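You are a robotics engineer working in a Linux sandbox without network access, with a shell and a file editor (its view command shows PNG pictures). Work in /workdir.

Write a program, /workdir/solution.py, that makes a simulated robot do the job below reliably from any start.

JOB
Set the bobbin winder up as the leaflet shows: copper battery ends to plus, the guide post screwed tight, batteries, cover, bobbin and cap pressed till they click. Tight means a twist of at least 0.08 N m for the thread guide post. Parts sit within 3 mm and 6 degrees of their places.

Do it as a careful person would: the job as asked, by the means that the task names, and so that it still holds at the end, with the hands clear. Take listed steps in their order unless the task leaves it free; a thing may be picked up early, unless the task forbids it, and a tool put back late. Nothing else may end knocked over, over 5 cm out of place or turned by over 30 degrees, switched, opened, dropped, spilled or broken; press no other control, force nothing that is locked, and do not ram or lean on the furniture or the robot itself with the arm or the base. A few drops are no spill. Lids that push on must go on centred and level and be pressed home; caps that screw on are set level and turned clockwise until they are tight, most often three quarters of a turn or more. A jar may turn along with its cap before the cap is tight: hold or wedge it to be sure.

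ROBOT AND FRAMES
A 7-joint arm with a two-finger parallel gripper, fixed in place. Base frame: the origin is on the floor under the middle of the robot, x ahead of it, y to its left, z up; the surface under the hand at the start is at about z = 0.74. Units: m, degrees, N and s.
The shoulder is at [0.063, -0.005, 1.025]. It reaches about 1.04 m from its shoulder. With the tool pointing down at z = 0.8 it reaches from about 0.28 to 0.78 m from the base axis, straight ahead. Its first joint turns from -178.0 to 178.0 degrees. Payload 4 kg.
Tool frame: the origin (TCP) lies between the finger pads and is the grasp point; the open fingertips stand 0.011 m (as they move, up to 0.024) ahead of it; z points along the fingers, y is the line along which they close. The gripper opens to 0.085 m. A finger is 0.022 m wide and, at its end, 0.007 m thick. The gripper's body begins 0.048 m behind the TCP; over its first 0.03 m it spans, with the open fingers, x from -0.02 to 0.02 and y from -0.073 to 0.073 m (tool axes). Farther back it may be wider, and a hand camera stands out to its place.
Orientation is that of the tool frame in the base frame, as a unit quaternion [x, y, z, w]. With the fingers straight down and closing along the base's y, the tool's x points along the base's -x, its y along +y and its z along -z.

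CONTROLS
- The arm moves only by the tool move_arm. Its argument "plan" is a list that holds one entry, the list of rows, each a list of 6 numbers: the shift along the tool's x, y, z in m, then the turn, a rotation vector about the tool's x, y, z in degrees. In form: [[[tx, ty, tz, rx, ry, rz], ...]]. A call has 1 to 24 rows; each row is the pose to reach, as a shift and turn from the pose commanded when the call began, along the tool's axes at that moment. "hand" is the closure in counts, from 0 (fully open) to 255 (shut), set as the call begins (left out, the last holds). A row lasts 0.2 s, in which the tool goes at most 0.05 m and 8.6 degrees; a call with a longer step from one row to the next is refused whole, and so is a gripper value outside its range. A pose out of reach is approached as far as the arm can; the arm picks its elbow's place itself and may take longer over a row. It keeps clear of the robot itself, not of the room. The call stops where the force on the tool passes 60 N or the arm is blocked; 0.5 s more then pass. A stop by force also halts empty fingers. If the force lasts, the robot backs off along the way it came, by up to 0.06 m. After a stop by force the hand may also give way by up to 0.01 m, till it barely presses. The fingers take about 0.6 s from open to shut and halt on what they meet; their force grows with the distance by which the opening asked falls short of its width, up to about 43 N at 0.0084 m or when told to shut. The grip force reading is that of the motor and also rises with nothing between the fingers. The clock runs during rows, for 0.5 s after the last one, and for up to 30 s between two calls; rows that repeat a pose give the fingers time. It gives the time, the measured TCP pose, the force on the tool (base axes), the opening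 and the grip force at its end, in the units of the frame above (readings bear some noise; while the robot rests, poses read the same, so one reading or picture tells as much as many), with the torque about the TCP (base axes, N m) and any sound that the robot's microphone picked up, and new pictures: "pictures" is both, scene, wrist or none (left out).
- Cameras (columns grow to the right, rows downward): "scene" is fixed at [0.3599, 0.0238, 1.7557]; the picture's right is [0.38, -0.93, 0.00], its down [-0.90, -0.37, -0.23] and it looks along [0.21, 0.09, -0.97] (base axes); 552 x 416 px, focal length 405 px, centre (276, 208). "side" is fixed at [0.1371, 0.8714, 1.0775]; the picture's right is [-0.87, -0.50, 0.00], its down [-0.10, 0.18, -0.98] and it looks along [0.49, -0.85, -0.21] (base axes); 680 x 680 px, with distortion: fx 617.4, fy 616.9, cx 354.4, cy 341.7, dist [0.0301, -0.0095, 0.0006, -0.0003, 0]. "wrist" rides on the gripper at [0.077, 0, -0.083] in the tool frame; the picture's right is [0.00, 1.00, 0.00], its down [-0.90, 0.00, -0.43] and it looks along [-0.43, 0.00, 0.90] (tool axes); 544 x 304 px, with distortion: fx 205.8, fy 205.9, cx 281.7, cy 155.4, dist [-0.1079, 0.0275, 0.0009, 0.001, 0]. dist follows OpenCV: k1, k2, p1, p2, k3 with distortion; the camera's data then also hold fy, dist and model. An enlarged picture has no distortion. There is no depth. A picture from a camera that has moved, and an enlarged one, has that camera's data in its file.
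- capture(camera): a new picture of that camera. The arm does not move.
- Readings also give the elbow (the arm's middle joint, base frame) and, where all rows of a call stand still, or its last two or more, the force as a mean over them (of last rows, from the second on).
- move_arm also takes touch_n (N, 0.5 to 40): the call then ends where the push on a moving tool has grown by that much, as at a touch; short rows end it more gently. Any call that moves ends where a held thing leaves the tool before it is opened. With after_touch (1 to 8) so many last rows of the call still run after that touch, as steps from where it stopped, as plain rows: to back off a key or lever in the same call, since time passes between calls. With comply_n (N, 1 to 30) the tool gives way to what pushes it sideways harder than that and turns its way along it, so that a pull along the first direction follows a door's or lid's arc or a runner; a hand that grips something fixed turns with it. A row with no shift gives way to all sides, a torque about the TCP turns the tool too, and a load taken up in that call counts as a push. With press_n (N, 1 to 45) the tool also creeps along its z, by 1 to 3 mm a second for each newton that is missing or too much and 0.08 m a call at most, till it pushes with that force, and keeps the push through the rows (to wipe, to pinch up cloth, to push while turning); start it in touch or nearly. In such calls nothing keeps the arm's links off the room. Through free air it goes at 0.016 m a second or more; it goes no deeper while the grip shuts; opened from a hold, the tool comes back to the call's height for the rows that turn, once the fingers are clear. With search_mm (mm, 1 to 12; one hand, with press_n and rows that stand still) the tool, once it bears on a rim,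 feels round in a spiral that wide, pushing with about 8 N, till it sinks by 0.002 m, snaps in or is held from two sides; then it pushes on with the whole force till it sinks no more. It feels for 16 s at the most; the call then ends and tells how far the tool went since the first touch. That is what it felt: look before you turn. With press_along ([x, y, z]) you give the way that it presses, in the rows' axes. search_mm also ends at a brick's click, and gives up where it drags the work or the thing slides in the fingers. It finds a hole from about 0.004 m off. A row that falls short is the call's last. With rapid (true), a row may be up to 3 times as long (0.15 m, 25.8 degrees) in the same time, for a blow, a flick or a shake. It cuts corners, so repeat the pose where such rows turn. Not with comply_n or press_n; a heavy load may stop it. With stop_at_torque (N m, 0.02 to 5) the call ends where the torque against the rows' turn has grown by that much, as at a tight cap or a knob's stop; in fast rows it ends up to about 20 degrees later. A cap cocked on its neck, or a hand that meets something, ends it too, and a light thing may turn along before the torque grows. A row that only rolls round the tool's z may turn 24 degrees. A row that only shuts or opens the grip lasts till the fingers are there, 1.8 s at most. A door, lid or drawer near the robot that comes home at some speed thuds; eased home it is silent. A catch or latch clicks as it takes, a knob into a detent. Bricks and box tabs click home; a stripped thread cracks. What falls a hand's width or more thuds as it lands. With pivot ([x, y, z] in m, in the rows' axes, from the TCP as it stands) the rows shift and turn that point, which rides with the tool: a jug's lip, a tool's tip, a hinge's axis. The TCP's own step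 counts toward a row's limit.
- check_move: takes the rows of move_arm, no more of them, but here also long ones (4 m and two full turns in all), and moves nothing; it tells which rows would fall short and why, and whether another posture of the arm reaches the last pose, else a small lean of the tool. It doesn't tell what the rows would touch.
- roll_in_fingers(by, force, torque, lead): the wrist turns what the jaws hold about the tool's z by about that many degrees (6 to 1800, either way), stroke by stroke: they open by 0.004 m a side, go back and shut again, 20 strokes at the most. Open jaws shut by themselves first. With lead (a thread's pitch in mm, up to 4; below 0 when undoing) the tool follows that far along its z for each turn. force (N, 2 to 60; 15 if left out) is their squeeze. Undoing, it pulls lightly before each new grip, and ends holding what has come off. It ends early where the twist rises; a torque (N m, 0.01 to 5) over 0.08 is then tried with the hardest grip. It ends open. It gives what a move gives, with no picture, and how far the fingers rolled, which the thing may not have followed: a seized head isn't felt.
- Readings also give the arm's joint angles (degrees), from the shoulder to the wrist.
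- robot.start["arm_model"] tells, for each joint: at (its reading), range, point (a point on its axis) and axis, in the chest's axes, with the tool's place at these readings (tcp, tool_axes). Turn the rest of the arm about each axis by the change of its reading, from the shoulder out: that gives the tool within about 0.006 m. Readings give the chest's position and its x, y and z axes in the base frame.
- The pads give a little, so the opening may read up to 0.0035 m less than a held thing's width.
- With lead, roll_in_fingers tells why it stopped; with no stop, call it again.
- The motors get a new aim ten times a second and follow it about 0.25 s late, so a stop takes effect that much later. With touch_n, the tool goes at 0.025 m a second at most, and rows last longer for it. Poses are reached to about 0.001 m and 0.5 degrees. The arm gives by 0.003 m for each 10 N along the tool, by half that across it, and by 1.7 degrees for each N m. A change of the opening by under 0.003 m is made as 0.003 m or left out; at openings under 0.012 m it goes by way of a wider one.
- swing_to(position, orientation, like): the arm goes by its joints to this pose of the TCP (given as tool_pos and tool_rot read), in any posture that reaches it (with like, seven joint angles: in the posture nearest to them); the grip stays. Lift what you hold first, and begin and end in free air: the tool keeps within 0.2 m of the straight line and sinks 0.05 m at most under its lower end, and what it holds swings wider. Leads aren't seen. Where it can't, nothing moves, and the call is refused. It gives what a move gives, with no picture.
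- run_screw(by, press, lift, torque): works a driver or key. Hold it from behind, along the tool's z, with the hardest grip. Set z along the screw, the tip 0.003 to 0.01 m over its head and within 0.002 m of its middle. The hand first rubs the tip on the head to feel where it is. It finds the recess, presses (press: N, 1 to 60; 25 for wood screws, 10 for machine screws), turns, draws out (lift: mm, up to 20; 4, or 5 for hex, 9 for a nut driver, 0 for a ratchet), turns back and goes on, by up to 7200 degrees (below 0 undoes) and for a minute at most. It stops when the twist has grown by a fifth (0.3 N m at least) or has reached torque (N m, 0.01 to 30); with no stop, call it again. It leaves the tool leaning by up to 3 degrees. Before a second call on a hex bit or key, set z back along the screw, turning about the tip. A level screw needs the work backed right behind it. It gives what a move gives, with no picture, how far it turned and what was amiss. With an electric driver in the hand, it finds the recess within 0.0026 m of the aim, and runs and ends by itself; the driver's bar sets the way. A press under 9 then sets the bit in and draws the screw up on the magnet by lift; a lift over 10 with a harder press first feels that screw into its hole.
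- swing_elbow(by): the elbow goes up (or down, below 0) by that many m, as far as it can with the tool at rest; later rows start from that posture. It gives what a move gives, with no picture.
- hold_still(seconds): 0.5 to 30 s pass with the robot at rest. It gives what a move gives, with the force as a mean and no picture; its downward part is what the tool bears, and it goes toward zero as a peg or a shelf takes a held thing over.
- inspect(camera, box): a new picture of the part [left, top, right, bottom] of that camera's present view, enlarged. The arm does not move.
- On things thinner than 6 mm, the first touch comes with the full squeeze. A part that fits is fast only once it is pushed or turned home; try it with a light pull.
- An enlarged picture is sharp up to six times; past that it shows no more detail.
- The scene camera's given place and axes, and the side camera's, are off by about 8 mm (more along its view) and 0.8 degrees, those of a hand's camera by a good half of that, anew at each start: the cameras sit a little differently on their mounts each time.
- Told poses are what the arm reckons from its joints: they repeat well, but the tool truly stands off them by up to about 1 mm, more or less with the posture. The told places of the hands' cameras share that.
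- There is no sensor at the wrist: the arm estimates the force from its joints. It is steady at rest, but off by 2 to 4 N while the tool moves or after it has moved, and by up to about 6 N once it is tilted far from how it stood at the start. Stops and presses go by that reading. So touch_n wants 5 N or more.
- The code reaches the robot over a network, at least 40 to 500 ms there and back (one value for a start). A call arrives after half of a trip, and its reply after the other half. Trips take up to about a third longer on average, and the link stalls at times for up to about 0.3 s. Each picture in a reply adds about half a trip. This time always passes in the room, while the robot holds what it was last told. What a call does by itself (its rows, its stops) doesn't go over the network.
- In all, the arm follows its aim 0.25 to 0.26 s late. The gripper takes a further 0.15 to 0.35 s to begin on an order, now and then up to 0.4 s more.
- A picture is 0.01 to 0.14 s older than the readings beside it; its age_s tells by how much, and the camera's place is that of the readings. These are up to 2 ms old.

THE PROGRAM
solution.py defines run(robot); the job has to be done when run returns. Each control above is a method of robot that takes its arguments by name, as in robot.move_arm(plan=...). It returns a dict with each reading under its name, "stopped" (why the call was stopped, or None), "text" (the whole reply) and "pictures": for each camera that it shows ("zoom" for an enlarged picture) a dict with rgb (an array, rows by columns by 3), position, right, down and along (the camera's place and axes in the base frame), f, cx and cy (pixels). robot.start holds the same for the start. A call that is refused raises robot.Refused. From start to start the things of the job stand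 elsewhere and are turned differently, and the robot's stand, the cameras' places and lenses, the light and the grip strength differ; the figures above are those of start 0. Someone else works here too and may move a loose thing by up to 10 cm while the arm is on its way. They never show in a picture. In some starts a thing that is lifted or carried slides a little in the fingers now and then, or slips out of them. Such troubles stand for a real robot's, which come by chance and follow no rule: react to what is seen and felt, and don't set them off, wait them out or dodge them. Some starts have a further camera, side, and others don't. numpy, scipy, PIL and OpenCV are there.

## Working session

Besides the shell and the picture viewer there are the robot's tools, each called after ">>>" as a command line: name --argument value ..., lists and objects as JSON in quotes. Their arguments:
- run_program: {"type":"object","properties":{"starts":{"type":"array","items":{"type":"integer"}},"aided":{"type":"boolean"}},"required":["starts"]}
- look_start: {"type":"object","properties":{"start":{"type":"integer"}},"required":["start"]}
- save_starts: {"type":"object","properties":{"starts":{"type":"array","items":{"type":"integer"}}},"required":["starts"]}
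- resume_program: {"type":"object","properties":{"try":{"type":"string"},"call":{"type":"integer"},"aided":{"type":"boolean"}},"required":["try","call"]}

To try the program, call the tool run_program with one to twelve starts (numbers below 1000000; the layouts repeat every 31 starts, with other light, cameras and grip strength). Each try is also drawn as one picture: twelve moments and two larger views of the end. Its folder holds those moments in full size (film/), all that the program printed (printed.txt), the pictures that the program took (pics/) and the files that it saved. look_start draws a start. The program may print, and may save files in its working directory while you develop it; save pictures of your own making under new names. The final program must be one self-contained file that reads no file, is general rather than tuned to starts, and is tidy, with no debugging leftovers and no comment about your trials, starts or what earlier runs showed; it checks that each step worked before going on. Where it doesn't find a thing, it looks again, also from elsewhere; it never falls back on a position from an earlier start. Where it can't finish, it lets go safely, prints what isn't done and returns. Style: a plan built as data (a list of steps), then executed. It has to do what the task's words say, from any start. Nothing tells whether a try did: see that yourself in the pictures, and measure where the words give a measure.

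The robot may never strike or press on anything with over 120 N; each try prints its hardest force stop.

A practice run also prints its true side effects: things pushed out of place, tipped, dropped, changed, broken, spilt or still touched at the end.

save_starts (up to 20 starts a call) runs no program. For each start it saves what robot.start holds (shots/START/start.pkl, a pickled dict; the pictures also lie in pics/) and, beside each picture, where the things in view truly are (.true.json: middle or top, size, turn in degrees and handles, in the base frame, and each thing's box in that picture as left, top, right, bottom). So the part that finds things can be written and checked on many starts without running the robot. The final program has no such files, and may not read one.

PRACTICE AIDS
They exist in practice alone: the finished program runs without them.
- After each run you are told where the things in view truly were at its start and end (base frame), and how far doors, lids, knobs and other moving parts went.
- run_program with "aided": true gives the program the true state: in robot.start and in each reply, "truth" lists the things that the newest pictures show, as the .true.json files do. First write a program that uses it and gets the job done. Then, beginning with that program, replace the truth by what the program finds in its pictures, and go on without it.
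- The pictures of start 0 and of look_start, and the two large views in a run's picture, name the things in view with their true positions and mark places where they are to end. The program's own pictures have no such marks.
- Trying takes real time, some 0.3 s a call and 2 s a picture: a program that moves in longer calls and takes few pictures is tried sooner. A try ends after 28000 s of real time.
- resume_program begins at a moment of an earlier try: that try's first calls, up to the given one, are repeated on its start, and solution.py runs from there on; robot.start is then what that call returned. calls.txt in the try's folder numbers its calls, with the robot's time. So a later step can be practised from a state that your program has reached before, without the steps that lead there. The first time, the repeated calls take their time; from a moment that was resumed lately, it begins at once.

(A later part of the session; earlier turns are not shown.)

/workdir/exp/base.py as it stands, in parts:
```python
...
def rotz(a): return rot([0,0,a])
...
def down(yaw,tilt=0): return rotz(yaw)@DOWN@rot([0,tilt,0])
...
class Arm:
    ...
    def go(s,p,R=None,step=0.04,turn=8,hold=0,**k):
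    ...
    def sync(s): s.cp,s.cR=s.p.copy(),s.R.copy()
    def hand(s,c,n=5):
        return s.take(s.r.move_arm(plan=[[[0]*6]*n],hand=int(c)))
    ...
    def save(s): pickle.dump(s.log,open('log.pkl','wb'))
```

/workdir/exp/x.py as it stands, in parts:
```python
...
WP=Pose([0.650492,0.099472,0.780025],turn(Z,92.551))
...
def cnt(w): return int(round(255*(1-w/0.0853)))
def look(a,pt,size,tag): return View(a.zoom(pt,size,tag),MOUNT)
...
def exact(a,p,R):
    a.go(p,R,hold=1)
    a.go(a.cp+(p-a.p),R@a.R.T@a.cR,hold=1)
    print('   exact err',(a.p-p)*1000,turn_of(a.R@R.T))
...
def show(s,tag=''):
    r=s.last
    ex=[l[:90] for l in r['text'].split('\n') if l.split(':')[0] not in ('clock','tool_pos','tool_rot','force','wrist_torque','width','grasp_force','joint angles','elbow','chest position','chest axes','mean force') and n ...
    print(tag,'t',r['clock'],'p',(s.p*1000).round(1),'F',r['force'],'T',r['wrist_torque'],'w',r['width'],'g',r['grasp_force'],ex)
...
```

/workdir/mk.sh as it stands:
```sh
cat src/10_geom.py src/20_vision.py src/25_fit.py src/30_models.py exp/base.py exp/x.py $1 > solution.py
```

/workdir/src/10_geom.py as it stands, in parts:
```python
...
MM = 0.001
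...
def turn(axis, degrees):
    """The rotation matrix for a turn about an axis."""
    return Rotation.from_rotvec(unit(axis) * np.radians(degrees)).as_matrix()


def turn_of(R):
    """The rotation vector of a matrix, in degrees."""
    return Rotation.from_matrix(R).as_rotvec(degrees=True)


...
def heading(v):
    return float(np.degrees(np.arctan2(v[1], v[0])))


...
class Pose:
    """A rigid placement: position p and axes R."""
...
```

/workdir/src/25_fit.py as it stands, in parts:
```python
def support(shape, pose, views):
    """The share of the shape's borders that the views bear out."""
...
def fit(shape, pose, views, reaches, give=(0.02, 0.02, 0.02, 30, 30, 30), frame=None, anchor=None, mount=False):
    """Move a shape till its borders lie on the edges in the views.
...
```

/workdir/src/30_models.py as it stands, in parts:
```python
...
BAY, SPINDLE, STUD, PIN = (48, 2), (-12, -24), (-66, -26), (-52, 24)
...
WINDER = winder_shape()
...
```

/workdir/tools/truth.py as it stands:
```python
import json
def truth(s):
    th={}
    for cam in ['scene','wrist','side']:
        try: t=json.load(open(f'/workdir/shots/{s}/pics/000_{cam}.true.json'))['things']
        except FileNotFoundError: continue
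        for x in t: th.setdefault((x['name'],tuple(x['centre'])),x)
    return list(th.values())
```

View /workdir/v/a.png

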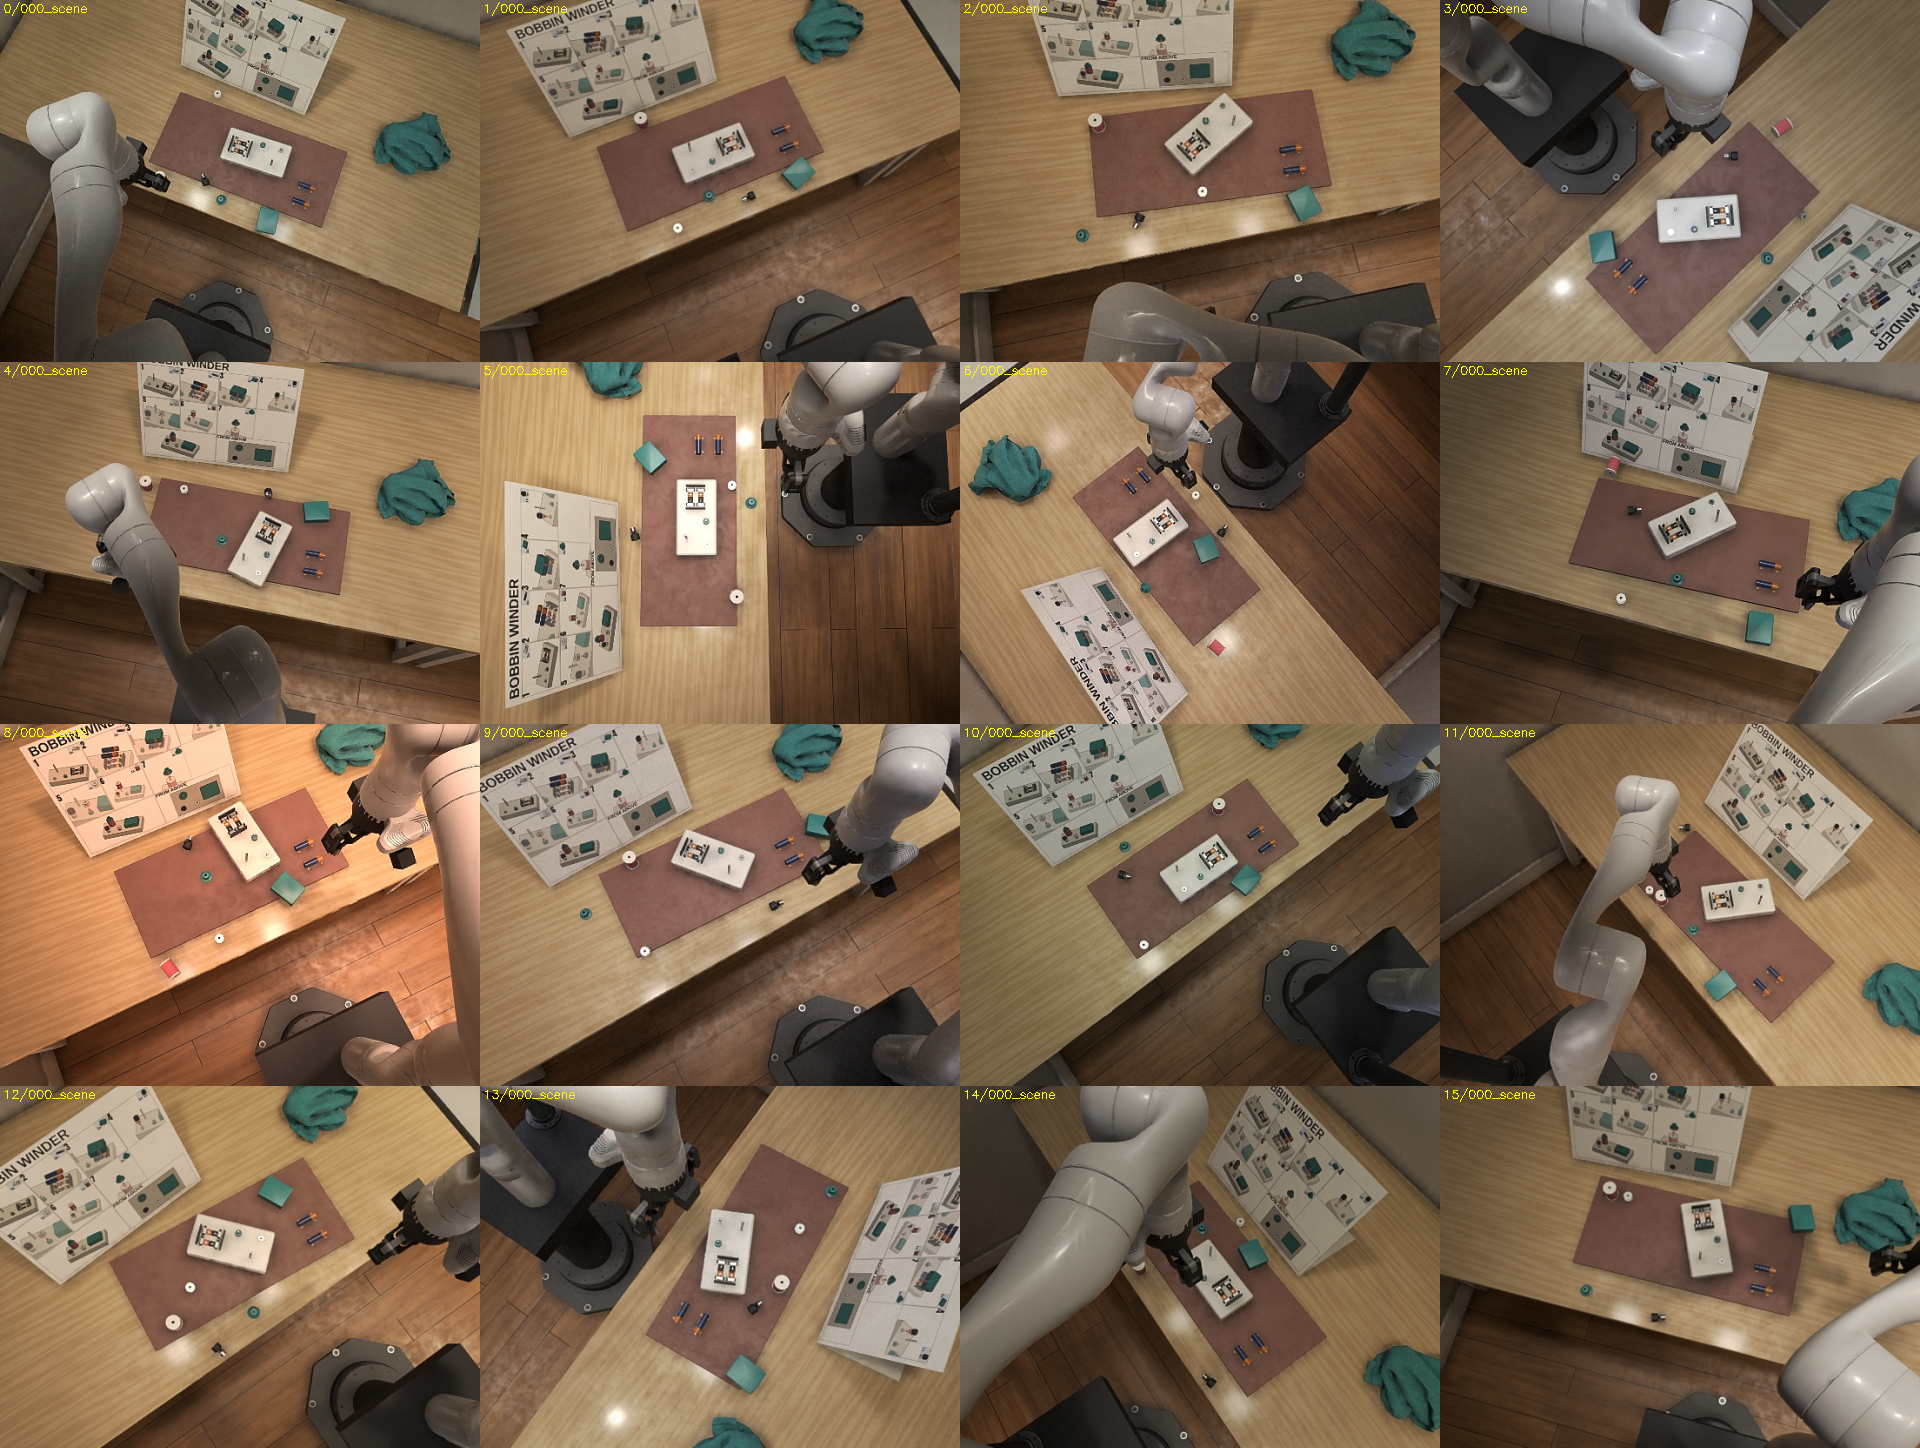

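View /workdir/v/b.png

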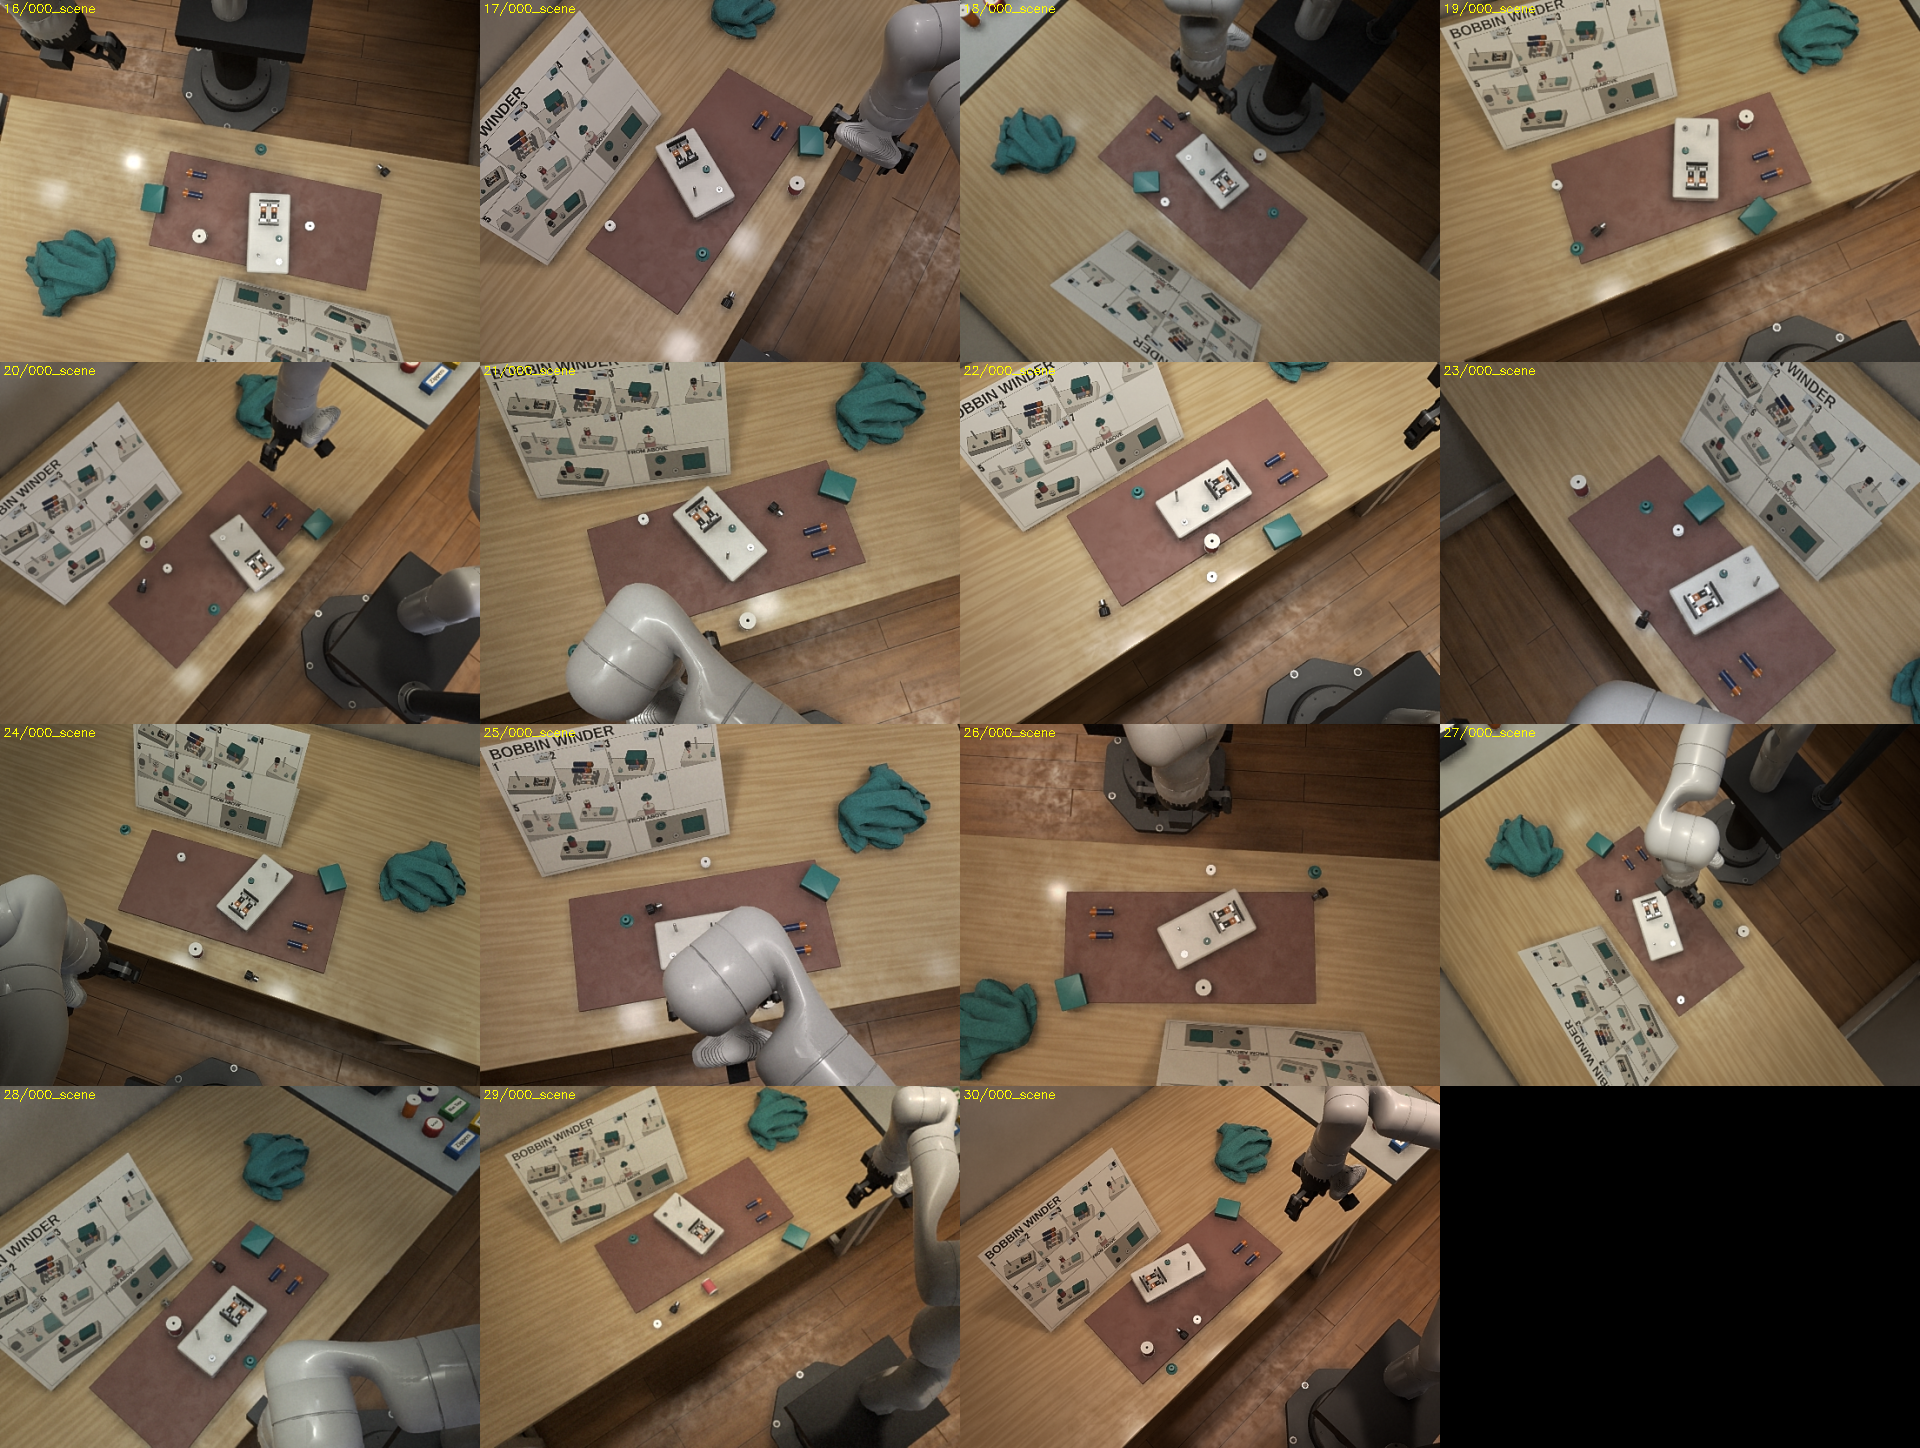

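```bash
cd /workdir && cat > tools/lay.py <<'E'
import sys; sys.path.insert(0,'tools')
from truth import truth
import numpy as np, pickle, json
names=set()
for s in range(31):
    T=truth(s); st=pickle.load(open(f'shots/{s}/start.pkl','rb')); c=st['pictures']['scene']
    p=np.array(c['position']); a=np.array(c['along']); hit=p+a*(0.75-p[2])/a[2]
    g={}
    for t in T: g.setdefault(t['name'],[]).append(t); names.add(t['name'])
    f=lambda n:' '.join('(%.2f,%.2f,%s,t%s)'%(*t['centre'][:2],int(t.get('yaw',999)),t.get('tilt')) for t in g.get(n,[]))
    print(s,'hit %.2f %.2f'%tuple(hit[:2]),'tool',np.round(st['tool_pos'],2),'mat',f('bobbin winder board'),'W',f('bobbin winder'),'L',f('leaflet'),f('instruction leaflet'))
    print('      cov',f('battery cover'),'post',f('thread guide post'),'bob',f('empty bobbin'),'sp',f('winding spool'),'cap',f('spool cap'))
print(names)
E
python3 tools/lay.py
```

```text
0 hit 0.58 0.11 tool [0.43 0.29 1.01] mat (0.64,0.12,-90,t0) W (0.65,0.10,92,t0) L  
      cov (0.48,0.00,8,t0) post (0.52,0.21,43,t90) bob (0.79,0.28,-134,t0) sp (0.48,0.33,-88,t0) cap (0.49,0.15,-125,t0)
1 hit 0.58 0.18 tool [0.21 0.32 1.1 ] mat  W (0.67,0.17,-90,t0) L  
      cov (0.54,-0.01,110,t8) post (0.53,0.13,94,t90) bob (0.53,0.32,-79,t0) sp (0.82,0.31,-1,t0) cap (0.57,0.22,104,t0)
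2 hit 0.47 0.30 tool [0.2  0.41 1.08] mat  W (0.58,0.27,121,t0) L  
      cov (0.38,0.09,-164,t7) post (0.42,0.46,-124,t90) bob (0.45,0.31,-35,t0) sp (0.66,0.52,-142,t0) cap (0.41,0.59,-81,t0)
3 hit 0.46 0.11 tool [0.43 0.17 1.1 ] mat (0.59,0.07,-90,t0) W (0.55,0.09,50,t0) L  
      cov (0.44,-0.12,-33,t8) post (0.50,0.24,-177,t90) bob (0.72,0.27,-114,t30) sp (0.53,0.38,-10,t90) cap (0.73,0.14,-18,t0)
4 hit 0.57 0.14 tool [0.38 0.31 1.06] mat (0.59,0.12,-90,t0) W (0.55,0.08,-17,t0) L  
      cov (0.68,-0.06,-77,t0) post (0.71,0.08,-25,t116) bob (0.68,0.32,-170,t0) sp (0.67,0.42,161,t0) cap (0.56,0.18,89,t0)
5 hit 0.51 0.26 tool [0.4  0.14 1.1 ] mat (0.58,0.20,-90,t0) W (0.56,0.20,-90,t0) L  
      cov (0.68,0.05,132,t0) post (0.72,0.24,17,t90) bob (0.47,0.12,77,t0) sp (0.47,0.40,-126,t0) cap (0.43,0.16,30,t0)
6 hit 0.51 0.21 tool [0.48 0.09 1.01] mat (0.59,0.17,-90,t0) W (0.60,0.13,178,t0) L  
      cov (0.51,0.26,71,t0) post (0.44,0.25,-168,t90) bob (0.43,0.12,54,t0) sp (0.66,0.48,-171,t90) cap (0.71,0.23,10,t37)
7 hit 0.63 0.20 tool [ 0.45 -0.1   1.1 ] mat  W (0.69,0.17,132,t0) L  
      cov (0.49,-0.04,6,t0) post (0.69,0.31,-67,t90) bob (0.48,0.28,-142,t0) sp (0.80,0.41,90,t90) cap (0.55,0.17,-55,t0)
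8 hit 0.50 0.10 tool [ 0.45 -0.11  1.06] mat (0.59,0.08,-90,t0) W (0.64,0.02,7,t0) L  
      cov (0.48,-0.02,-156,t0) post (0.69,0.15,-44,t90) bob (0.44,0.18,-103,t0) sp (0.42,0.31,103,t90) cap (0.60,0.14,-179,t0)
9 hit 0.55 0.15 tool [ 0.44 -0.01  1.05] mat (0.65,0.13,-92,t0) W (0.67,0.12,39,t0) L  
      cov (0.61,-0.16,50,t8) post (0.49,0.04,-96,t90) bob (0.54,0.38,88,t0) sp (0.76,0.30,167,t0) cap (0.70,0.46,25,t0)
10 hit 0.53 0.26 tool [ 0.46 -0.03  1.1 ] mat (0.62,0.20,-91,t0) W (0.60,0.20,-91,t0) L  
      cov (0.50,0.12,-78,t0) post (0.70,0.37,-142,t90) bob (0.52,0.43,-70,t0) sp (0.70,0.05,-50,t0) cap (0.78,0.32,166,t0)
11 hit 0.55 0.25 tool [0.48 0.25 1.01] mat (0.63,0.13,-87,t0) W (0.68,0.16,149,t0) L  
      cov (0.49,0.01,177,t8) post (0.72,0.43,52,t90) bob (0.51,0.34,8,t0) sp (0.52,0.29,155,t0) cap (0.53,0.17,179,t0)
12 hit 0.61 0.18 tool [ 0.44 -0.01  1.09] mat (0.64,0.18,-95,t0) W (0.65,0.18,41,t0) L  
      cov (0.70,0.02,-156,t0) post (0.46,0.34,-167,t90) bob (0.62,0.31,17,t0) sp (0.57,0.39,68,t0) cap (0.49,0.22,64,t0)
13 hit 0.53 0.09 tool [0.46 0.06 1.06] mat (0.58,0.14,-86,t0) W (0.53,0.12,-64,t0) L  
      cov (0.71,-0.08,176,t0) post (0.65,0.05,73,t90) bob (0.64,0.26,17,t0) sp (0.67,0.12,-149,t0) cap (0.65,0.39,79,t0)
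14 hit 0.50 0.30 tool [0.4  0.23 1.11] mat (0.53,0.25,-90,t0) W (0.51,0.25,-90,t0) L  
      cov (0.63,0.25,79,t0) post (0.36,0.06,101,t90) bob (0.67,0.35,-2,t0) sp (0.38,0.39,-105,t0) cap (0.57,0.39,-150,t0)
15 hit 0.52 0.22 tool [ 0.51 -0.18  1.02] mat  W (0.58,0.18,23,t0) L  
      cov (0.69,-0.04,19,t9) post (0.37,0.24,-74,t90) bob (0.64,0.40,105,t0) sp (0.64,0.44,84,t0) cap (0.39,0.43,6,t0)
16 hit 0.52 0.11 tool [ 0.4  -0.18  1.11] mat  W (0.63,0.19,-173,t0) L  
      cov (0.59,-0.10,-179,t15) post (0.44,0.45,-35,t90) bob (0.60,0.29,175,t0) sp (0.67,0.03,2,t0) cap (0.43,0.14,133,t0)
17 hit 0.42 0.42 tool [0.5  0.21 1.  ] mat (0.41,0.46,-2,t0) W (0.40,0.48,62,t0) L  
      cov (0.61,0.30,30,t8) post (0.21,0.28,3,t90) bob (0.21,0.57,28,t0) sp (0.49,0.28,-13,t0) cap (0.26,0.37,29,t0)
18 hit 0.62 0.06 tool [ 0.53 -0.02  1.02] mat (0.64,0.06,-91,t0) W (0.59,0.06,80,t0) L  
      cov (0.72,-0.06,133,t0) post (0.52,-0.10,63,t90) bob (0.73,0.01,122,t0) sp (0.48,0.13,-62,t0) cap (0.57,0.25,-80,t0)
19 hit 0.60 0.20 tool [ 0.41 -0.22  1.1 ] mat  W (0.65,0.14,156,t0) L  
      cov (0.48,0.07,114,t7) post (0.58,0.39,20,t90) bob (0.71,0.45,-145,t0) sp (0.69,-0.00,165,t0) cap (0.56,0.45,0,t0)
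20 hit 0.50 0.15 tool [ 0.52 -0.    1.01] mat (0.54,0.22,-90,t0) W (0.48,0.16,169,t1) L  
      cov (0.39,-0.02,-91,t10) post (0.62,0.40,7,t90) bob (0.60,0.33,-84,t0) sp (0.69,0.31,10,t0) cap (0.45,0.33,-37,t0)
21 hit 0.68 0.12 tool [0.48 0.25 1.05] mat (0.68,0.10,-89,t0) W (0.71,0.11,25,t0) L  
      cov (0.74,-0.16,-126,t0) post (0.72,-0.02,-148,t90) bob (0.78,0.25,173,t0) sp (0.52,0.10,130,t0) cap (0.56,0.45,-123,t0)
22 hit 0.60 0.10 tool [ 0.48 -0.26  1.04] mat  W (0.67,0.06,-90,t0) L  
      cov (0.52,-0.04,84,t0) post (0.59,0.36,74,t90) bob (0.52,0.14,29,t0) sp (0.57,0.10,-52,t0) cap (0.77,0.17,-113,t0)
23 hit 0.70 0.22 tool [ 0.46 -0.06  1.09] mat  W (0.69,0.10,172,t0) L  
      cov (0.78,0.26,0,t0) post (0.54,0.15,153,t113) bob (0.70,0.25,-148,t0) sp (0.60,0.45,169,t0) cap (0.68,0.33,158,t0)
24 hit 0.64 0.09 tool [0.36 0.26 1.01] mat (0.65,0.13,-89,t0) W (0.67,0.07,158,t0) L  
      cov (0.77,-0.10,-147,t0) post (0.47,0.02,-99,t90) bob (0.71,0.29,148,t0) sp (0.48,0.17,132,t0) cap (0.74,0.47,-77,t0)
25 hit 0.69 0.03 tool [0.46 0.06 1.07] mat (0.64,0.07,-90,t0) W (0.62,0.07,-90,t0) L  
      cov (0.70,-0.19,-132,t0) post (0.70,0.16,-79,t90) bob (0.79,0.04,178,t0) sp (0.47,-0.03,-166,t0) cap (0.69,0.22,-114,t0)
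26 hit 0.56 0.16 tool [0.44 0.13 1.03] mat (0.66,0.15,-87,t0) W (0.62,0.18,121,t0) L  
      cov (0.77,-0.10,-161,t0) post (0.53,0.42,124,t101) bob (0.49,0.18,-38,t0) sp (0.74,0.18,-46,t0) cap (0.48,0.41,123,t0)
27 hit 0.54 0.15 tool [0.52 0.15 1.  ] mat (0.60,0.15,-92,t0) W (0.62,0.17,-110,t0) L  
      cov (0.61,-0.14,106,t10) post (0.66,0.02,-89,t90) bob (0.70,0.38,0,t0) sp (0.43,0.34,172,t0) cap (0.43,0.23,120,t0)
28 hit 0.66 0.03 tool [0.32 0.29 1.01] mat (0.59,0.17,-86,t0) W (0.57,0.16,-86,t0) L  
      cov (0.66,-0.06,96,t0) post (0.69,0.06,2,t90) bob (0.71,0.20,174,t41) sp (0.65,0.23,168,t0) cap (0.48,0.17,147,t0)
29 hit 0.57 0.17 tool [ 0.45 -0.17  1.07] mat  W (0.73,0.16,-164,t0) L  
      cov (0.53,-0.08,28,t0) post (0.55,0.32,-64,t90) bob (0.53,0.39,-158,t0) sp (0.54,0.21,-87,t90) cap (0.78,0.32,115,t0)
30 hit 0.66 0.15 tool [ 0.48 -0.01  1.09] mat (0.64,0.22,-90,t0) W (0.69,0.24,77,t0) L  
      cov (0.72,-0.03,31,t0) post (0.54,0.33,4,t90) bob (0.54,0.27,40,t0) sp (0.57,0.42,-13,t0) cap (0.49,0.41,100,t0)
{'bobbin winder', 'spool cap', 'battery cover', 'teal t-shirt', 'battery', 'bobbin winder leaflet', 'winding spool', 'bobbin winder board', 'empty bobbin', 'thread guide post'}
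```

```bash
cd /workdir && python3 - <<'E'
import pickle,numpy as np,sys
sys.path.insert(0,'tools')
from truth import truth
st=pickle.load(open('shots/0/start.pkl','rb'))
print(st.keys()); print(st['arm_model']); print({k:(v if k!='rgb' else v.shape) for k,v in st['pictures']['wrist'].items()})
for s in range(31):
    st=pickle.load(open(f'shots/{s}/start.pkl','rb'))
    print(s,st['chest position'],np.round(st['chest axes'][0],2),st['joint angles'],[(t['name'][-7:],t['centre'],t.get('size'),t.get('yaw')) for t in truth(s) if t['name'] in('teal t-shirt','bobbin winder leaflet')])
E
tail -30 runs/008_start0/calls.txt | cut -c1-200
```

```text
dict_keys(['stopped', 'text', 'clock', 'tool_pos', 'tool_rot', 'force', 'wrist_torque', 'width', 'grasp_force', 'joint angles', 'elbow', 'chest position', 'chest axes', 'pictures', 'arm_model'])
{'at': [28.17, 25.27, -14.99, 81.68, 6.6, 73.92, 136.35], 'range': [[-175.0, 175.0], [-126.0, 126.0], [-175.0, 175.0], [2.0, 145.0], [-175.0, 175.0], [-117.0, 117.0], [-175.0, 175.0]], 'point': [[0.06, 0.0, -0.1284], [0.0625, -0.0047, 0.0], [0.1447, 0.032, 0.1902], [0.2197, 0.0791, 0.3812], [0.3604, 0.222, 0.3241], [0.434, 0.2924, 0.2948], [0.4339, 0.2925, 0.1273]], 'axis': [[0.0, 0.0, 1.0], [-0.472, 0.8816, 0.0], [-0.3763, -0.2015, -0.9043], [-0.6622, 0.7412, 0.1104], [-0.6956, -0.6628, 0.2771], [-0.6898, 0.724, 0.0], [0.0002, 0.0001, 1.0]], 'slides': [False, False, False, False, False, False, False], 'tcp': [0.4338, 0.2925, -0.0147], 'tool_axes': [[-1.0, 0.0007, 0.0002], [0.0007, 1.0, -0.0001], [-0.0002, -0.0001, -1.0]]}
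{'position': array([0.3564, 0.2923, 1.094 ]), 'right': array([-2.e-04,  1.e+00, -2.e-04]), 'down': array([9.024e-01, 2.000e-04, 4.309e-01]), 'along': array([ 4.310e-01, -1.000e-04, -9.024e-01]), 'f': 205.8, 'cx': 281.7, 'cy': 155.4, 'fy': 205.9, 'dist': array([-0.1079,  0.0275,  0.0009,  0.001 ,  0.    ]), 'model': 'radial', 'age_s': 0.038, 'rgb': (304, 544, 3)}
0 [0.0002, 0.0001, 1.025] [1. 0. 0.] [28.2, 25.3, -15.0, 81.7, 6.6, 73.9, 136.3] []
1 [-0.0, -0.0, 1.0248] [1. 0. 0.] [64.8, 4.7, -0.2, 91.2, 0.0, 84.1, 115.0] []
2 [-0.0, 0.0001, 1.0249] [1. 0. 0.] [70.0, 17.1, -0.7, 79.2, 0.2, 83.6, 109.3] []
3 [-0.0, 0.0001, 1.0249] [1. 0. 0.] [2.4, 14.8, -29.0, 82.2, 7.1, 84.8, 148.8] []
4 [-0.0, 0.0001, 1.025] [1. 0. 0.] [40.0, 18.4, -5.3, 81.6, 1.7, 80.0, 134.6] []
5 [0.0001, -0.0, 1.0248] [1. 0. 0.] [-23.3, 14.3, -58.8, 88.0, 12.2, 84.5, 144.2] []
6 [-0.0, -0.0002, 1.0247] [1. 0. 0.] [-22.2, 26.3, -51.4, 90.5, 21.1, 73.3, 147.5] []
7 [-0.0, -0.0002, 1.0248] [1. 0. 0.] [-1.9, 12.1, 17.2, 83.5, -3.6, 84.9, -161.0] []
8 [-0.0, -0.0, 1.0247] [1. 0. 0.] [8.4, 13.9, 30.8, 89.2, -7.3, 78.9, -156.8] []
9 [-0.0, 0.0001, 1.0247] [1. 0. 0.] [122.1, -41.6, 79.6, 95.9, 41.0, 92.3, 136.2] []
10 [-0.0002, -0.0001, 1.0249] [1. 0. 0.] [123.6, -42.6, 78.1, 85.4, 42.6, 101.4, 140.7] []
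11 [-0.0, -0.0, 1.025] [1. 0. 0.] [14.7, 28.9, -25.8, 77.9, 12.5, 76.0, 139.3] []
12 [0.0, 0.0002, 1.0248] [1. 0. 0.] [121.1, -37.5, 80.5, 90.4, 37.1, 95.4, 141.0] []
13 [0.0, 0.0001, 1.025] [1. 0. 0.] [-35.3, 23.5, -63.6, 87.5, 21.0, 82.2, 150.9] []
14 [-0.0002, 0.0, 1.0248] [1. 0. 0.] [23.6, 13.7, -13.8, 80.0, 3.2, 86.7, 142.8] []
15 [-0.0, 0.0, 1.0248] [1. 0. 0.] [2.2, 28.6, 40.2, 78.7, -18.4, 79.3, -141.8] [('t-shirt', [0.747, -0.221, 0.768], None, None)]
16 [0.0001, 0.0, 1.0248] [1. 0. 0.] [-3.7, 9.1, 29.5, 86.2, -4.4, 85.9, -146.8] []
17 [0.0001, -0.0001, 1.025] [ 1. -0.  0.] [5.0, 30.2, -32.9, 79.3, 16.4, 75.2, 141.5] []
18 [-0.0001, -0.0001, 1.0247] [1. 0. 0.] [-41.3, 45.4, -80.1, 79.6, 44.5, 90.3, 145.5] []
19 [0.0, 0.0002, 1.0248] [1. 0. 0.] [-9.1, 13.5, 30.5, 82.1, -6.8, 86.3, -140.6] []
20 [-0.0, 0.0001, 1.0249] [1. 0. 0.] [-41.5, 48.2, -85.7, 84.3, 48.0, 90.6, 138.6] [('t-shirt', [0.747, -0.221, 0.768], None, None)]
21 [-0.0001, -0.0002, 1.0248] [1. 0. 0.] [16.1, 27.3, -24.0, 72.0, 10.8, 82.8, 140.9] []
22 [-0.0001, -0.0, 1.0247] [1. 0. 0.] [-11.7, 27.4, 34.3, 75.6, -15.2, 81.5, -134.7] []
23 [0.0, 0.0001, 1.0246] [1. 0. 0.] [118.7, -41.8, 79.9, 86.4, 41.7, 99.4, 146.1] []
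24 [-0.0001, -0.0, 1.0248] [1. 0. 0.] [31.0, 15.0, -12.3, 95.4, 3.4, 69.9, 135.9] []
25 [0.0, 0.0001, 1.0248] [1. 0. 0.] [-34.7, 23.4, -64.1, 86.6, 21.1, 83.1, 150.1] []
26 [-0.0001, -0.0, 1.0249] [1. 0. 0.] [-21.2, 24.0, -57.8, 91.6, 20.8, 76.1, 140.5] []
27 [0.0, -0.0001, 1.0247] [1. 0. 0.] [-10.3, 34.2, -48.3, 80.0, 25.4, 77.1, 141.3] [('leaflet', [0.862, 0.264, 0.873], [0.42, 0.193, 0.265], -94.0)]
28 [-0.0, 0.0, 1.0249] [1. 0. 0.] [42.5, 14.2, -6.8, 97.0, 1.8, 69.0, 130.2] []
29 [-0.0001, -0.0001, 1.0247] [1. 0. 0.] [6.7, 17.9, 42.7, 85.2, -12.2, 81.5, -143.7] []
30 [0.0, 0.0, 1.0248] [1. 0. 0.] [128.8, -40.1, 86.3, 81.3, 40.6, 99.1, 143.8] []
94 156.2 s inspect
95 159.5 s move_arm
96 161.7 s move_arm
97 163.5 s move_arm
98 163.7 s inspect
99 164.7 s move_arm
100 166.8 s move_arm
101 169.9 s move_arm
102 171.1 s move_arm
103 171.2 s inspect
104 172.5 s move_arm
105 173.6 s move_arm
106 175.6 s move_arm
107 177.0 s move_arm
108 177.1 s inspect
109 180.1 s move_arm
110 182.1 s move_arm
111 182.2 s inspect
112 183.3 s move_arm
113 184.3 s move_arm
114 184.4 s inspect
115 187.7 s move_arm
116 187.8 s inspect
117 236.9 s roll_in_fingers
118 237.0 s inspect
119 277.1 s roll_in_fingers
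120 277.2 s inspect
121 278.9 s move_arm
122 280.9 s move_arm
123 281.0 s inspect
```

>>> save_starts --starts '[31,60,1029]'

```text
shots/31: start.pkl, pics/000_scene.true.json, pics/000_wrist.true.json, pics/000_side.true.json
shots/60: start.pkl, pics/000_scene.true.json, pics/000_wrist.true.json, pics/000_side.true.json
shots/1029: start.pkl, pics/000_scene.true.json, pics/000_wrist.true.json, pics/000_side.true.json
```

```bash
cd /workdir && python3 - <<'E'
import pickle,numpy as np,sys
sys.path.insert(0,'tools')
from truth import truth
for a,b in((0,31),(29,60),(6,1029)):
    for s in(a,b):
        st=pickle.load(open(f'shots/{s}/start.pkl','rb'))
        print(s,st['tool_pos'],sorted((t['name'][-6:],t['centre'],t.get('yaw'),t.get('tilt')) for t in truth(s)))
E
cat > exp/e8.py <<'E'
def wfit(a,tag):
    global WP
    v=look(a,WP([-0.03,0,0]),0.14,tag); W=fit(WINDER,WP,[v],(8,5,3,2,1,.5),give=(.01,.01,.0005,.05,.05,10)); print('W',(W.p-WP.p)*1000,turn_of(W.R@WP.R.T),support(WINDER,W,[v])); WP=W
def run(robot):
    global WP
    a=Arm(robot); WP=Pose([0.649,0.098,0.780],turn(Z,93.2))
    S=WP(np.array([*STUD,19])*MM)
    a.go(S+Z*0.07,down(-170),hold=1); wfit(a,'w')
    S=WP(np.array([*STUD,19])*MM)
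    exact(a,S+Z*0.0255,down(-150)); a.hand(cnt(0.019)); a.show('grip')
    for i in range(8):
        a.go(a.cp,rotz(-5.0)@a.cR,turn=2.5,hold=2); a.show(f'turn {i} {heading(a.R[:,1]):.2f}')
    wfit(a,'w')
    a.hand(255); a.show('grip')
    for i in range(8):
        a.go(a.cp,rotz(-5.0)@a.cR,turn=2.5,hold=2); a.show(f'turn {i} {heading(a.R[:,1]):.2f}')
        if i%2: wfit(a,'w')
    a.hand(cnt(0.035)); a.go(a.cp+Z*0.05,hold=1); a.sync(); wfit(a,'w')
    a.save()
E
sh mk.sh exp/e8.py
```

```text
0 [0.4337, 0.2924, 1.0101] [(' board', [0.637, 0.12, 0.746], -90.0, 0), (' cover', [0.479, 0.0, 0.752], 8.0, 0), (' spool', [0.483, 0.329, 0.761], -88.0, 0), ('attery', [0.563, -0.07, 0.756], -90.0, 9), ('attery', [0.613, -0.07, 0.756], -90.0, 9), ('bobbin', [0.792, 0.28, 0.746], -134.0, 0), ('e post', [0.523, 0.21, 0.76], 43.0, 90), ('ol cap', [0.489, 0.146, 0.748], -125.0, 0), ('winder', [0.651, 0.1, 0.791], 92.0, 0)]
31 [0.4479, 0.1041, 1.0493] [(' board', [0.637, 0.12, 0.746], -90.0, 0), (' cover', [0.479, 0.0, 0.752], 8.0, 0), (' spool', [0.482, 0.33, 0.761], -88.0, 0), ('attery', [0.563, -0.07, 0.756], -90.0, 9), ('attery', [0.613, -0.07, 0.756], -90.0, 9), ('bobbin', [0.792, 0.28, 0.746], -134.0, 0), ('e post', [0.523, 0.211, 0.76], 43.0, 90), ('ol cap', [0.489, 0.146, 0.748], -125.0, 0), ('winder', [0.651, 0.1, 0.791], 93.0, 0)]
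29 [0.4479, -0.1704, 1.067] [(' cover', [0.532, -0.082, 0.752], 28.0, 0), (' spool', [0.54, 0.21, 0.755], -87.0, 90), ('attery', [0.636, -0.04, 0.756], -90.0, 9), ('attery', [0.686, -0.04, 0.756], -90.0, 9), ('bobbin', [0.532, 0.385, 0.746], -158.0, 0), ('e post', [0.545, 0.32, 0.751], -64.0, 90), ('ol cap', [0.784, 0.315, 0.757], 115.0, 0), ('winder', [0.731, 0.159, 0.791], -164.0, 0)]
60 [0.3884, -0.2455, 1.1075] [(' cover', [0.532, -0.082, 0.752], 28.0, 0), (' spool', [0.54, 0.21, 0.755], -87.0, 90), ('attery', [0.636, -0.04, 0.756], -90.0, 9), ('attery', [0.686, -0.04, 0.756], -90.0, 9), ('bobbin', [0.532, 0.385, 0.746], -158.0, 0), ('e post', [0.545, 0.32, 0.751], -64.0, 90), ('ol cap', [0.784, 0.315, 0.757], 115.0, 0), ('winder', [0.731, 0.159, 0.791], -164.0, 0)]
6 [0.4776, 0.0926, 1.0074] [(' board', [0.587, 0.17, 0.746], -90.0, 0), (' cover', [0.512, 0.259, 0.761], 71.0, 0), (' spool', [0.661, 0.481, 0.755], -171.0, 90), ('attery', [0.513, -0.02, 0.756], -90.0, 9), ('attery', [0.563, -0.02, 0.756], -90.0, 9), ('bobbin', [0.433, 0.12, 0.746], 54.0, 0), ('e post', [0.44, 0.248, 0.751], -168.0, 90), ('ol cap', [0.712, 0.235, 0.755], 10.0, 37), ('winder', [0.601, 0.128, 0.791], 178.0, 0)]
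1029 [0.479, 0.2565, 1.0522] [(' board', [0.587, 0.17, 0.746], -90.0, 0), (' cover', [0.512, 0.259, 0.761], 71.0, 0), (' spool', [0.661, 0.481, 0.755], -171.0, 90), ('attery', [0.513, -0.02, 0.756], -90.0, 9), ('attery', [0.563, -0.02, 0.756], -90.0, 9), ('bobbin', [0.433, 0.12, 0.746], 54.0, 0), ('e post', [0.44, 0.248, 0.751], -168.0, 90), ('ol cap', [0.712, 0.235, 0.755], 10.0, 37), ('winder', [0.601, 0.128, 0.791], 178.0, 0)]
```

>>> resume_program --try "008_start0" --call 123

```text
start 0: the program ran to its end; ended at 322 s after 30 calls; force stops 0; side effects: none; picture: runs/012_start0/film.png
truly, at the start (base frame, m): bobbin winder middle [0.651, 0.1, 0.791], turned 92.0 degrees; winding spool middle [0.483, 0.329, 0.761], turned -88.0 degrees; battery middle [0.563, -0.07, 0.756], turned -90.0 degrees; battery middle [0.613, -0.07, 0.756], turned -90.0 degrees; battery cover middle [0.479, 0.0, 0.752], turned 8.0 degrees; thread guide post middle [0.523, 0.21, 0.76], turned 43.0 degrees; empty bobbin middle [0.792, 0.28, 0.746], turned -134.0 degrees; spool cap middle [0.489, 0.146, 0.748], turned -125.0 degrees; bobbin winder board middle [0.637, 0.12, 0.746], turned -90.0 degrees
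truly, at the end (base frame, m): bobbin winder middle [0.649, 0.098, 0.791], turned 93.0 degrees; winding spool middle [0.483, 0.329, 0.761], turned -88.0 degrees; battery cover middle [0.645, 0.146, 0.791], turned -87.0 degrees; thread guide post middle [0.679, 0.034, 0.798], turned 75.0 degrees; empty bobbin middle [0.792, 0.28, 0.746], turned -134.0 degrees; spool cap middle [0.489, 0.146, 0.748], turned -125.0 degrees; bobbin winder board middle [0.637, 0.12, 0.746], turned -90.0 degrees; bobbin winder leaflet middle [0.929, 0.212, 0.873], turned -93.0 degrees; teal t-shirt middle [0.847, -0.321, 0.768], its own corners (two of the hem, then the upper outer ends) [[0.784, -0.303, 0.742], [0.813, -0.39, 0.742], [0.843, -0.417, 0.741], [0.803, -0.239, 0.741]], the middle of its top edge [0.947, -0.342, 0.742], 20% lying open
W [-0.4715  0.1362 -0.4388] [ 0.0061 -0.0037  0.2862] 0.3780799442037315
   exact err [ 0.0075 -0.8373  1.0437] [ 0.3025  0.1997 -0.2036]
grip t 289.9 p [678.5  33.1 825.1] F [0.9, -1.0, -0.8] T [-0.02, 0.24, -0.05] w 0.0216 g 16.3 []
turn 0 -64.71 t 291.4 p [678.5  33.2 825. ] F [0.0, 0.6, -0.5] T [-0.25, 0.16, 0.01] w 0.0216 g 16.9 []
turn 1 -69.49 t 292.8 p [678.3  33.2 825. ] F [-0.1, -1.4, -0.9] T [-0.02, -0.03, 0.28] w 0.022 g 17.1 []
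turn 2 -74.49 t 294.2 p [678.3  33.3 825. ] F [0.2, -0.2, -1.2] T [-0.2, 0.01, 0.02] w 0.022 g 17.7 []
turn 3 -79.79 t 295.6 p [678.4  33.5 825. ] F [0.1, -0.9, -0.1] T [0.06, 0.08, 0.04] w 0.022 g 17.4 []
turn 4 -84.61 t 297.2 p [678.   33.6 824.9] F [-0.1, 1.5, -0.6] T [-0.07, 0.18, -0.13] w 0.0216 g 16.4 []
turn 5 -89.66 t 299.3 p [678.2  33.7 824.9] F [-0.1, -0.9, 0.0] T [0.18, 0.05, -0.37] w 0.0211 g 19.8 []
turn 6 -94.59 t 300.9 p [678.5  33.8 824.8] F [0.0, 0.7, 0.1] T [-0.2, 0.13, 0.11] w 0.0216 g 21.3 []
turn 7 -99.40 t 302.5 p [678.2  33.9 824.8] F [-2.5, 1.3, -1.5] T [-0.06, -0.05, 0.04] w 0.022 g 21.7 []
W [-0.0804  0.0747  0.3839] [ 0.0107  0.0008 -0.0888] 0.36610818636382186
grip t 304.6 p [678.2  33.8 824.8] F [-2.5, 1.5, -1.5] T [-0.13, -0.04, 0.06] w 0.022 g 41.4 []
turn 0 -104.14 t 306.2 p [678.3  33.9 824.8] F [2.1, 0.9, -0.6] T [0.1, 0.04, 0.13] w 0.022 g 42.0 []
turn 1 -109.45 t 307.8 p [678.5  34.  824.8] F [0.3, 1.1, -0.4] T [-0.17, -0.03, 0.09] w 0.022 g 40.6 []
W [-0.0365  0.2027 -0.2579] [ 0.0087 -0.0001 -0.0382] 0.41008654483031964
turn 2 -114.60 t 309.6 p [678.4  33.9 824.8] F [1.9, 2.7, -1.2] T [-0.4, 0.12, 0.0] w 0.0216 g 40.6 []
turn 3 -119.43 t 311.2 p [678.2  34.  824.8] F [1.5, 0.3, -0.2] T [0.05, -0.15, 0.15] w 0.0211 g 39.8 []
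W [ 0.2129 -0.2973 -0.    ] [ 0.0123 -0.0033 -0.0714] 0.3833737143241609
turn 4 -124.08 t 313.1 p [678.4  33.9 824.8] F [0.3, 0.4, -0.5] T [-0.19, 0.34, 0.45] w 0.0216 g 40.6 []
turn 5 -129.26 t 314.7 p [677.9  33.7 824.8] F [0.5, -0.6, -1.0] T [0.11, 0.13, 0.1] w 0.022 g 41.2 []
W [-0.2043 -0.1271 -0.0017] [ 0.0014 -0.0005 -0.3156] 0.3811958232149623
turn 6 -134.52 t 316.5 p [678.3  33.4 824.7] F [0.2, 0.2, -0.9] T [-0.23, 0.12, 0.29] w 0.022 g 42.6 []
turn 7 -139.69 t 318.1 p [678.2  33.5 824.7] F [0.3, -0.6, 0.2] T [-0.25, 0.13, -0.02] w 0.022 g 41.7 []
W [-2.7051 -0.0604 -0.1756] [-0.0033 -0.002   2.0251] 0.23348212837031632
W [ 0.4811  0.3266 -1.4205] [ 0.0176 -0.0088 -1.8868] 0.31200840336112345
```

```bash
cd /workdir
grep -n "push\|roll\|stopped\|rolled\|twist" runs/008_start0/printed.txt | cut -c1-330 | head -40; cat runs/008_start0/pics/$(ls runs/008_start0/pics | grep zoom.json | head -1)
```

```text
9:push 6  t 27.6 p [633.7 147.4 817.7] F [1.4, 1.1, 0.3] T [-0.15, 0.24, -0.18] w 0.0144 g 42.4 ['stopped in row 11: the force on the tool changed by as much as was asked; the commanded po']
10:push 20  t 32.1 p [633.7 147.4 813.4] F [0.7, -0.2, -0.5] T [0.15, 0.04, -0.25] w 0.0144 g 42.4 ['heard: snap', 'stopped in row 19: the force on the tool changed by as much as was asked; the commanded po']
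11:push 20  t 35.5 p [633.6 147.3 813.4] F [-0.4, 0.3, 0.2] T [-0.11, -0.06, -0.12] w 0.0144 g 42.9 ['stopped in row 14: the force on the tool changed by as much as was asked; the commanded po']
23:push 6  t 73.5 p [658.3 147.6 815.6] F [1.5, 1.3, -0.3] T [-0.05, 0.14, -0.18] w 0.0144 g 42.9 ['stopped in row 12: the force on the tool changed by as much as was asked; the commanded po']
24:push 20  t 78.2 p [658.2 147.4 810.4] F [0.2, 0.8, -0.8] T [-0.23, 0.07, -0.03] w 0.0144 g 43.2 ['heard: snap', 'stopped in row 21: the force on the tool changed by as much as was asked; the commanded po']
25:push 20  t 81.7 p [657.8 147.5 810.4] F [0.9, 2.1, 0.8] T [-0.29, -0.14, -0.12] w 0.0144 g 42.4 ['stopped in row 14: the force on the tool changed by as much as was asked; the commanded po']
37:push 6  t 118.6 p [644.9 147.3 812.6] F [-1.2, 1.3, 0.0] T [-0.17, -0.02, -0.03] w 0.0552 g 42.7 ['stopped in row 12: the force on the tool changed by as much as was asked; the commanded po']
38:push 15  t 121.4 p [645.  147.3 812.6] F [-1.1, 0.6, 0.6] T [-0.15, 0.26, -0.2] w 0.0552 g 43.4 ['stopped in row 11: the force on the tool changed by as much as was asked; the commanded po']
39:push 25  t 125.5 p [644.8 147.7 811.4] F [-1.5, 1.6, 1.3] T [0.03, 0.19, -0.11] w 0.0552 g 42.6 ['heard: snap', 'stopped in row 17: the force on the tool changed by as much as was asked; the commanded po']
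47:push 5  t 159.5 p [554.9 311.5 788.7] F [-0.1, -0.1, 0.3] T [0.06, -0.21, 0.07] w 0.0211 g 42.6 ['stopped in row 13: the force on the tool changed by as much as was asked; the commanded po']
57:push 6  t 187.7 p [679.2  34.  830. ] F [0.3, -0.5, -0.1] T [-0.1, 0.18, -0.05] w 0.0211 g 42.6 ['stopped in row 13: the force on the tool changed by as much as was asked; the commanded po']
58:roll t 236.9 p [679.9  33.8 828.4] F [0.7, -1.5, -0.4] T [0.04, 0.31, -0.05] w 0.0321 g 0.2 ['fingers rolled: 720.0', 'strokes: 5']
71:fingers rolled: 720.0
73:roll t 277.1 p [679.9  34.6 828.5] F [-0.4, -1.0, -1.2] T [-0.03, 0.03, -0.11] w 0.0321 g 0.0 ['fingers rolled: 322.0', 'strokes: 4', 'stopped: the twist at the wrist rose to the torque asked for']
86:fingers rolled: 322.0
88:stopped: the twist at the wrist rose to the torque asked for
{"position": [0.5614, 0.0068, 0.9202], "right": [1.0, 0.0023, 0.0012], "down": [0.0016, -0.9012, 0.4334], "along": [0.0021, -0.4334, -0.9012], "f": 771.2, "cx": 271.2, "cy": 158.1, "age_s": 0.034}
```

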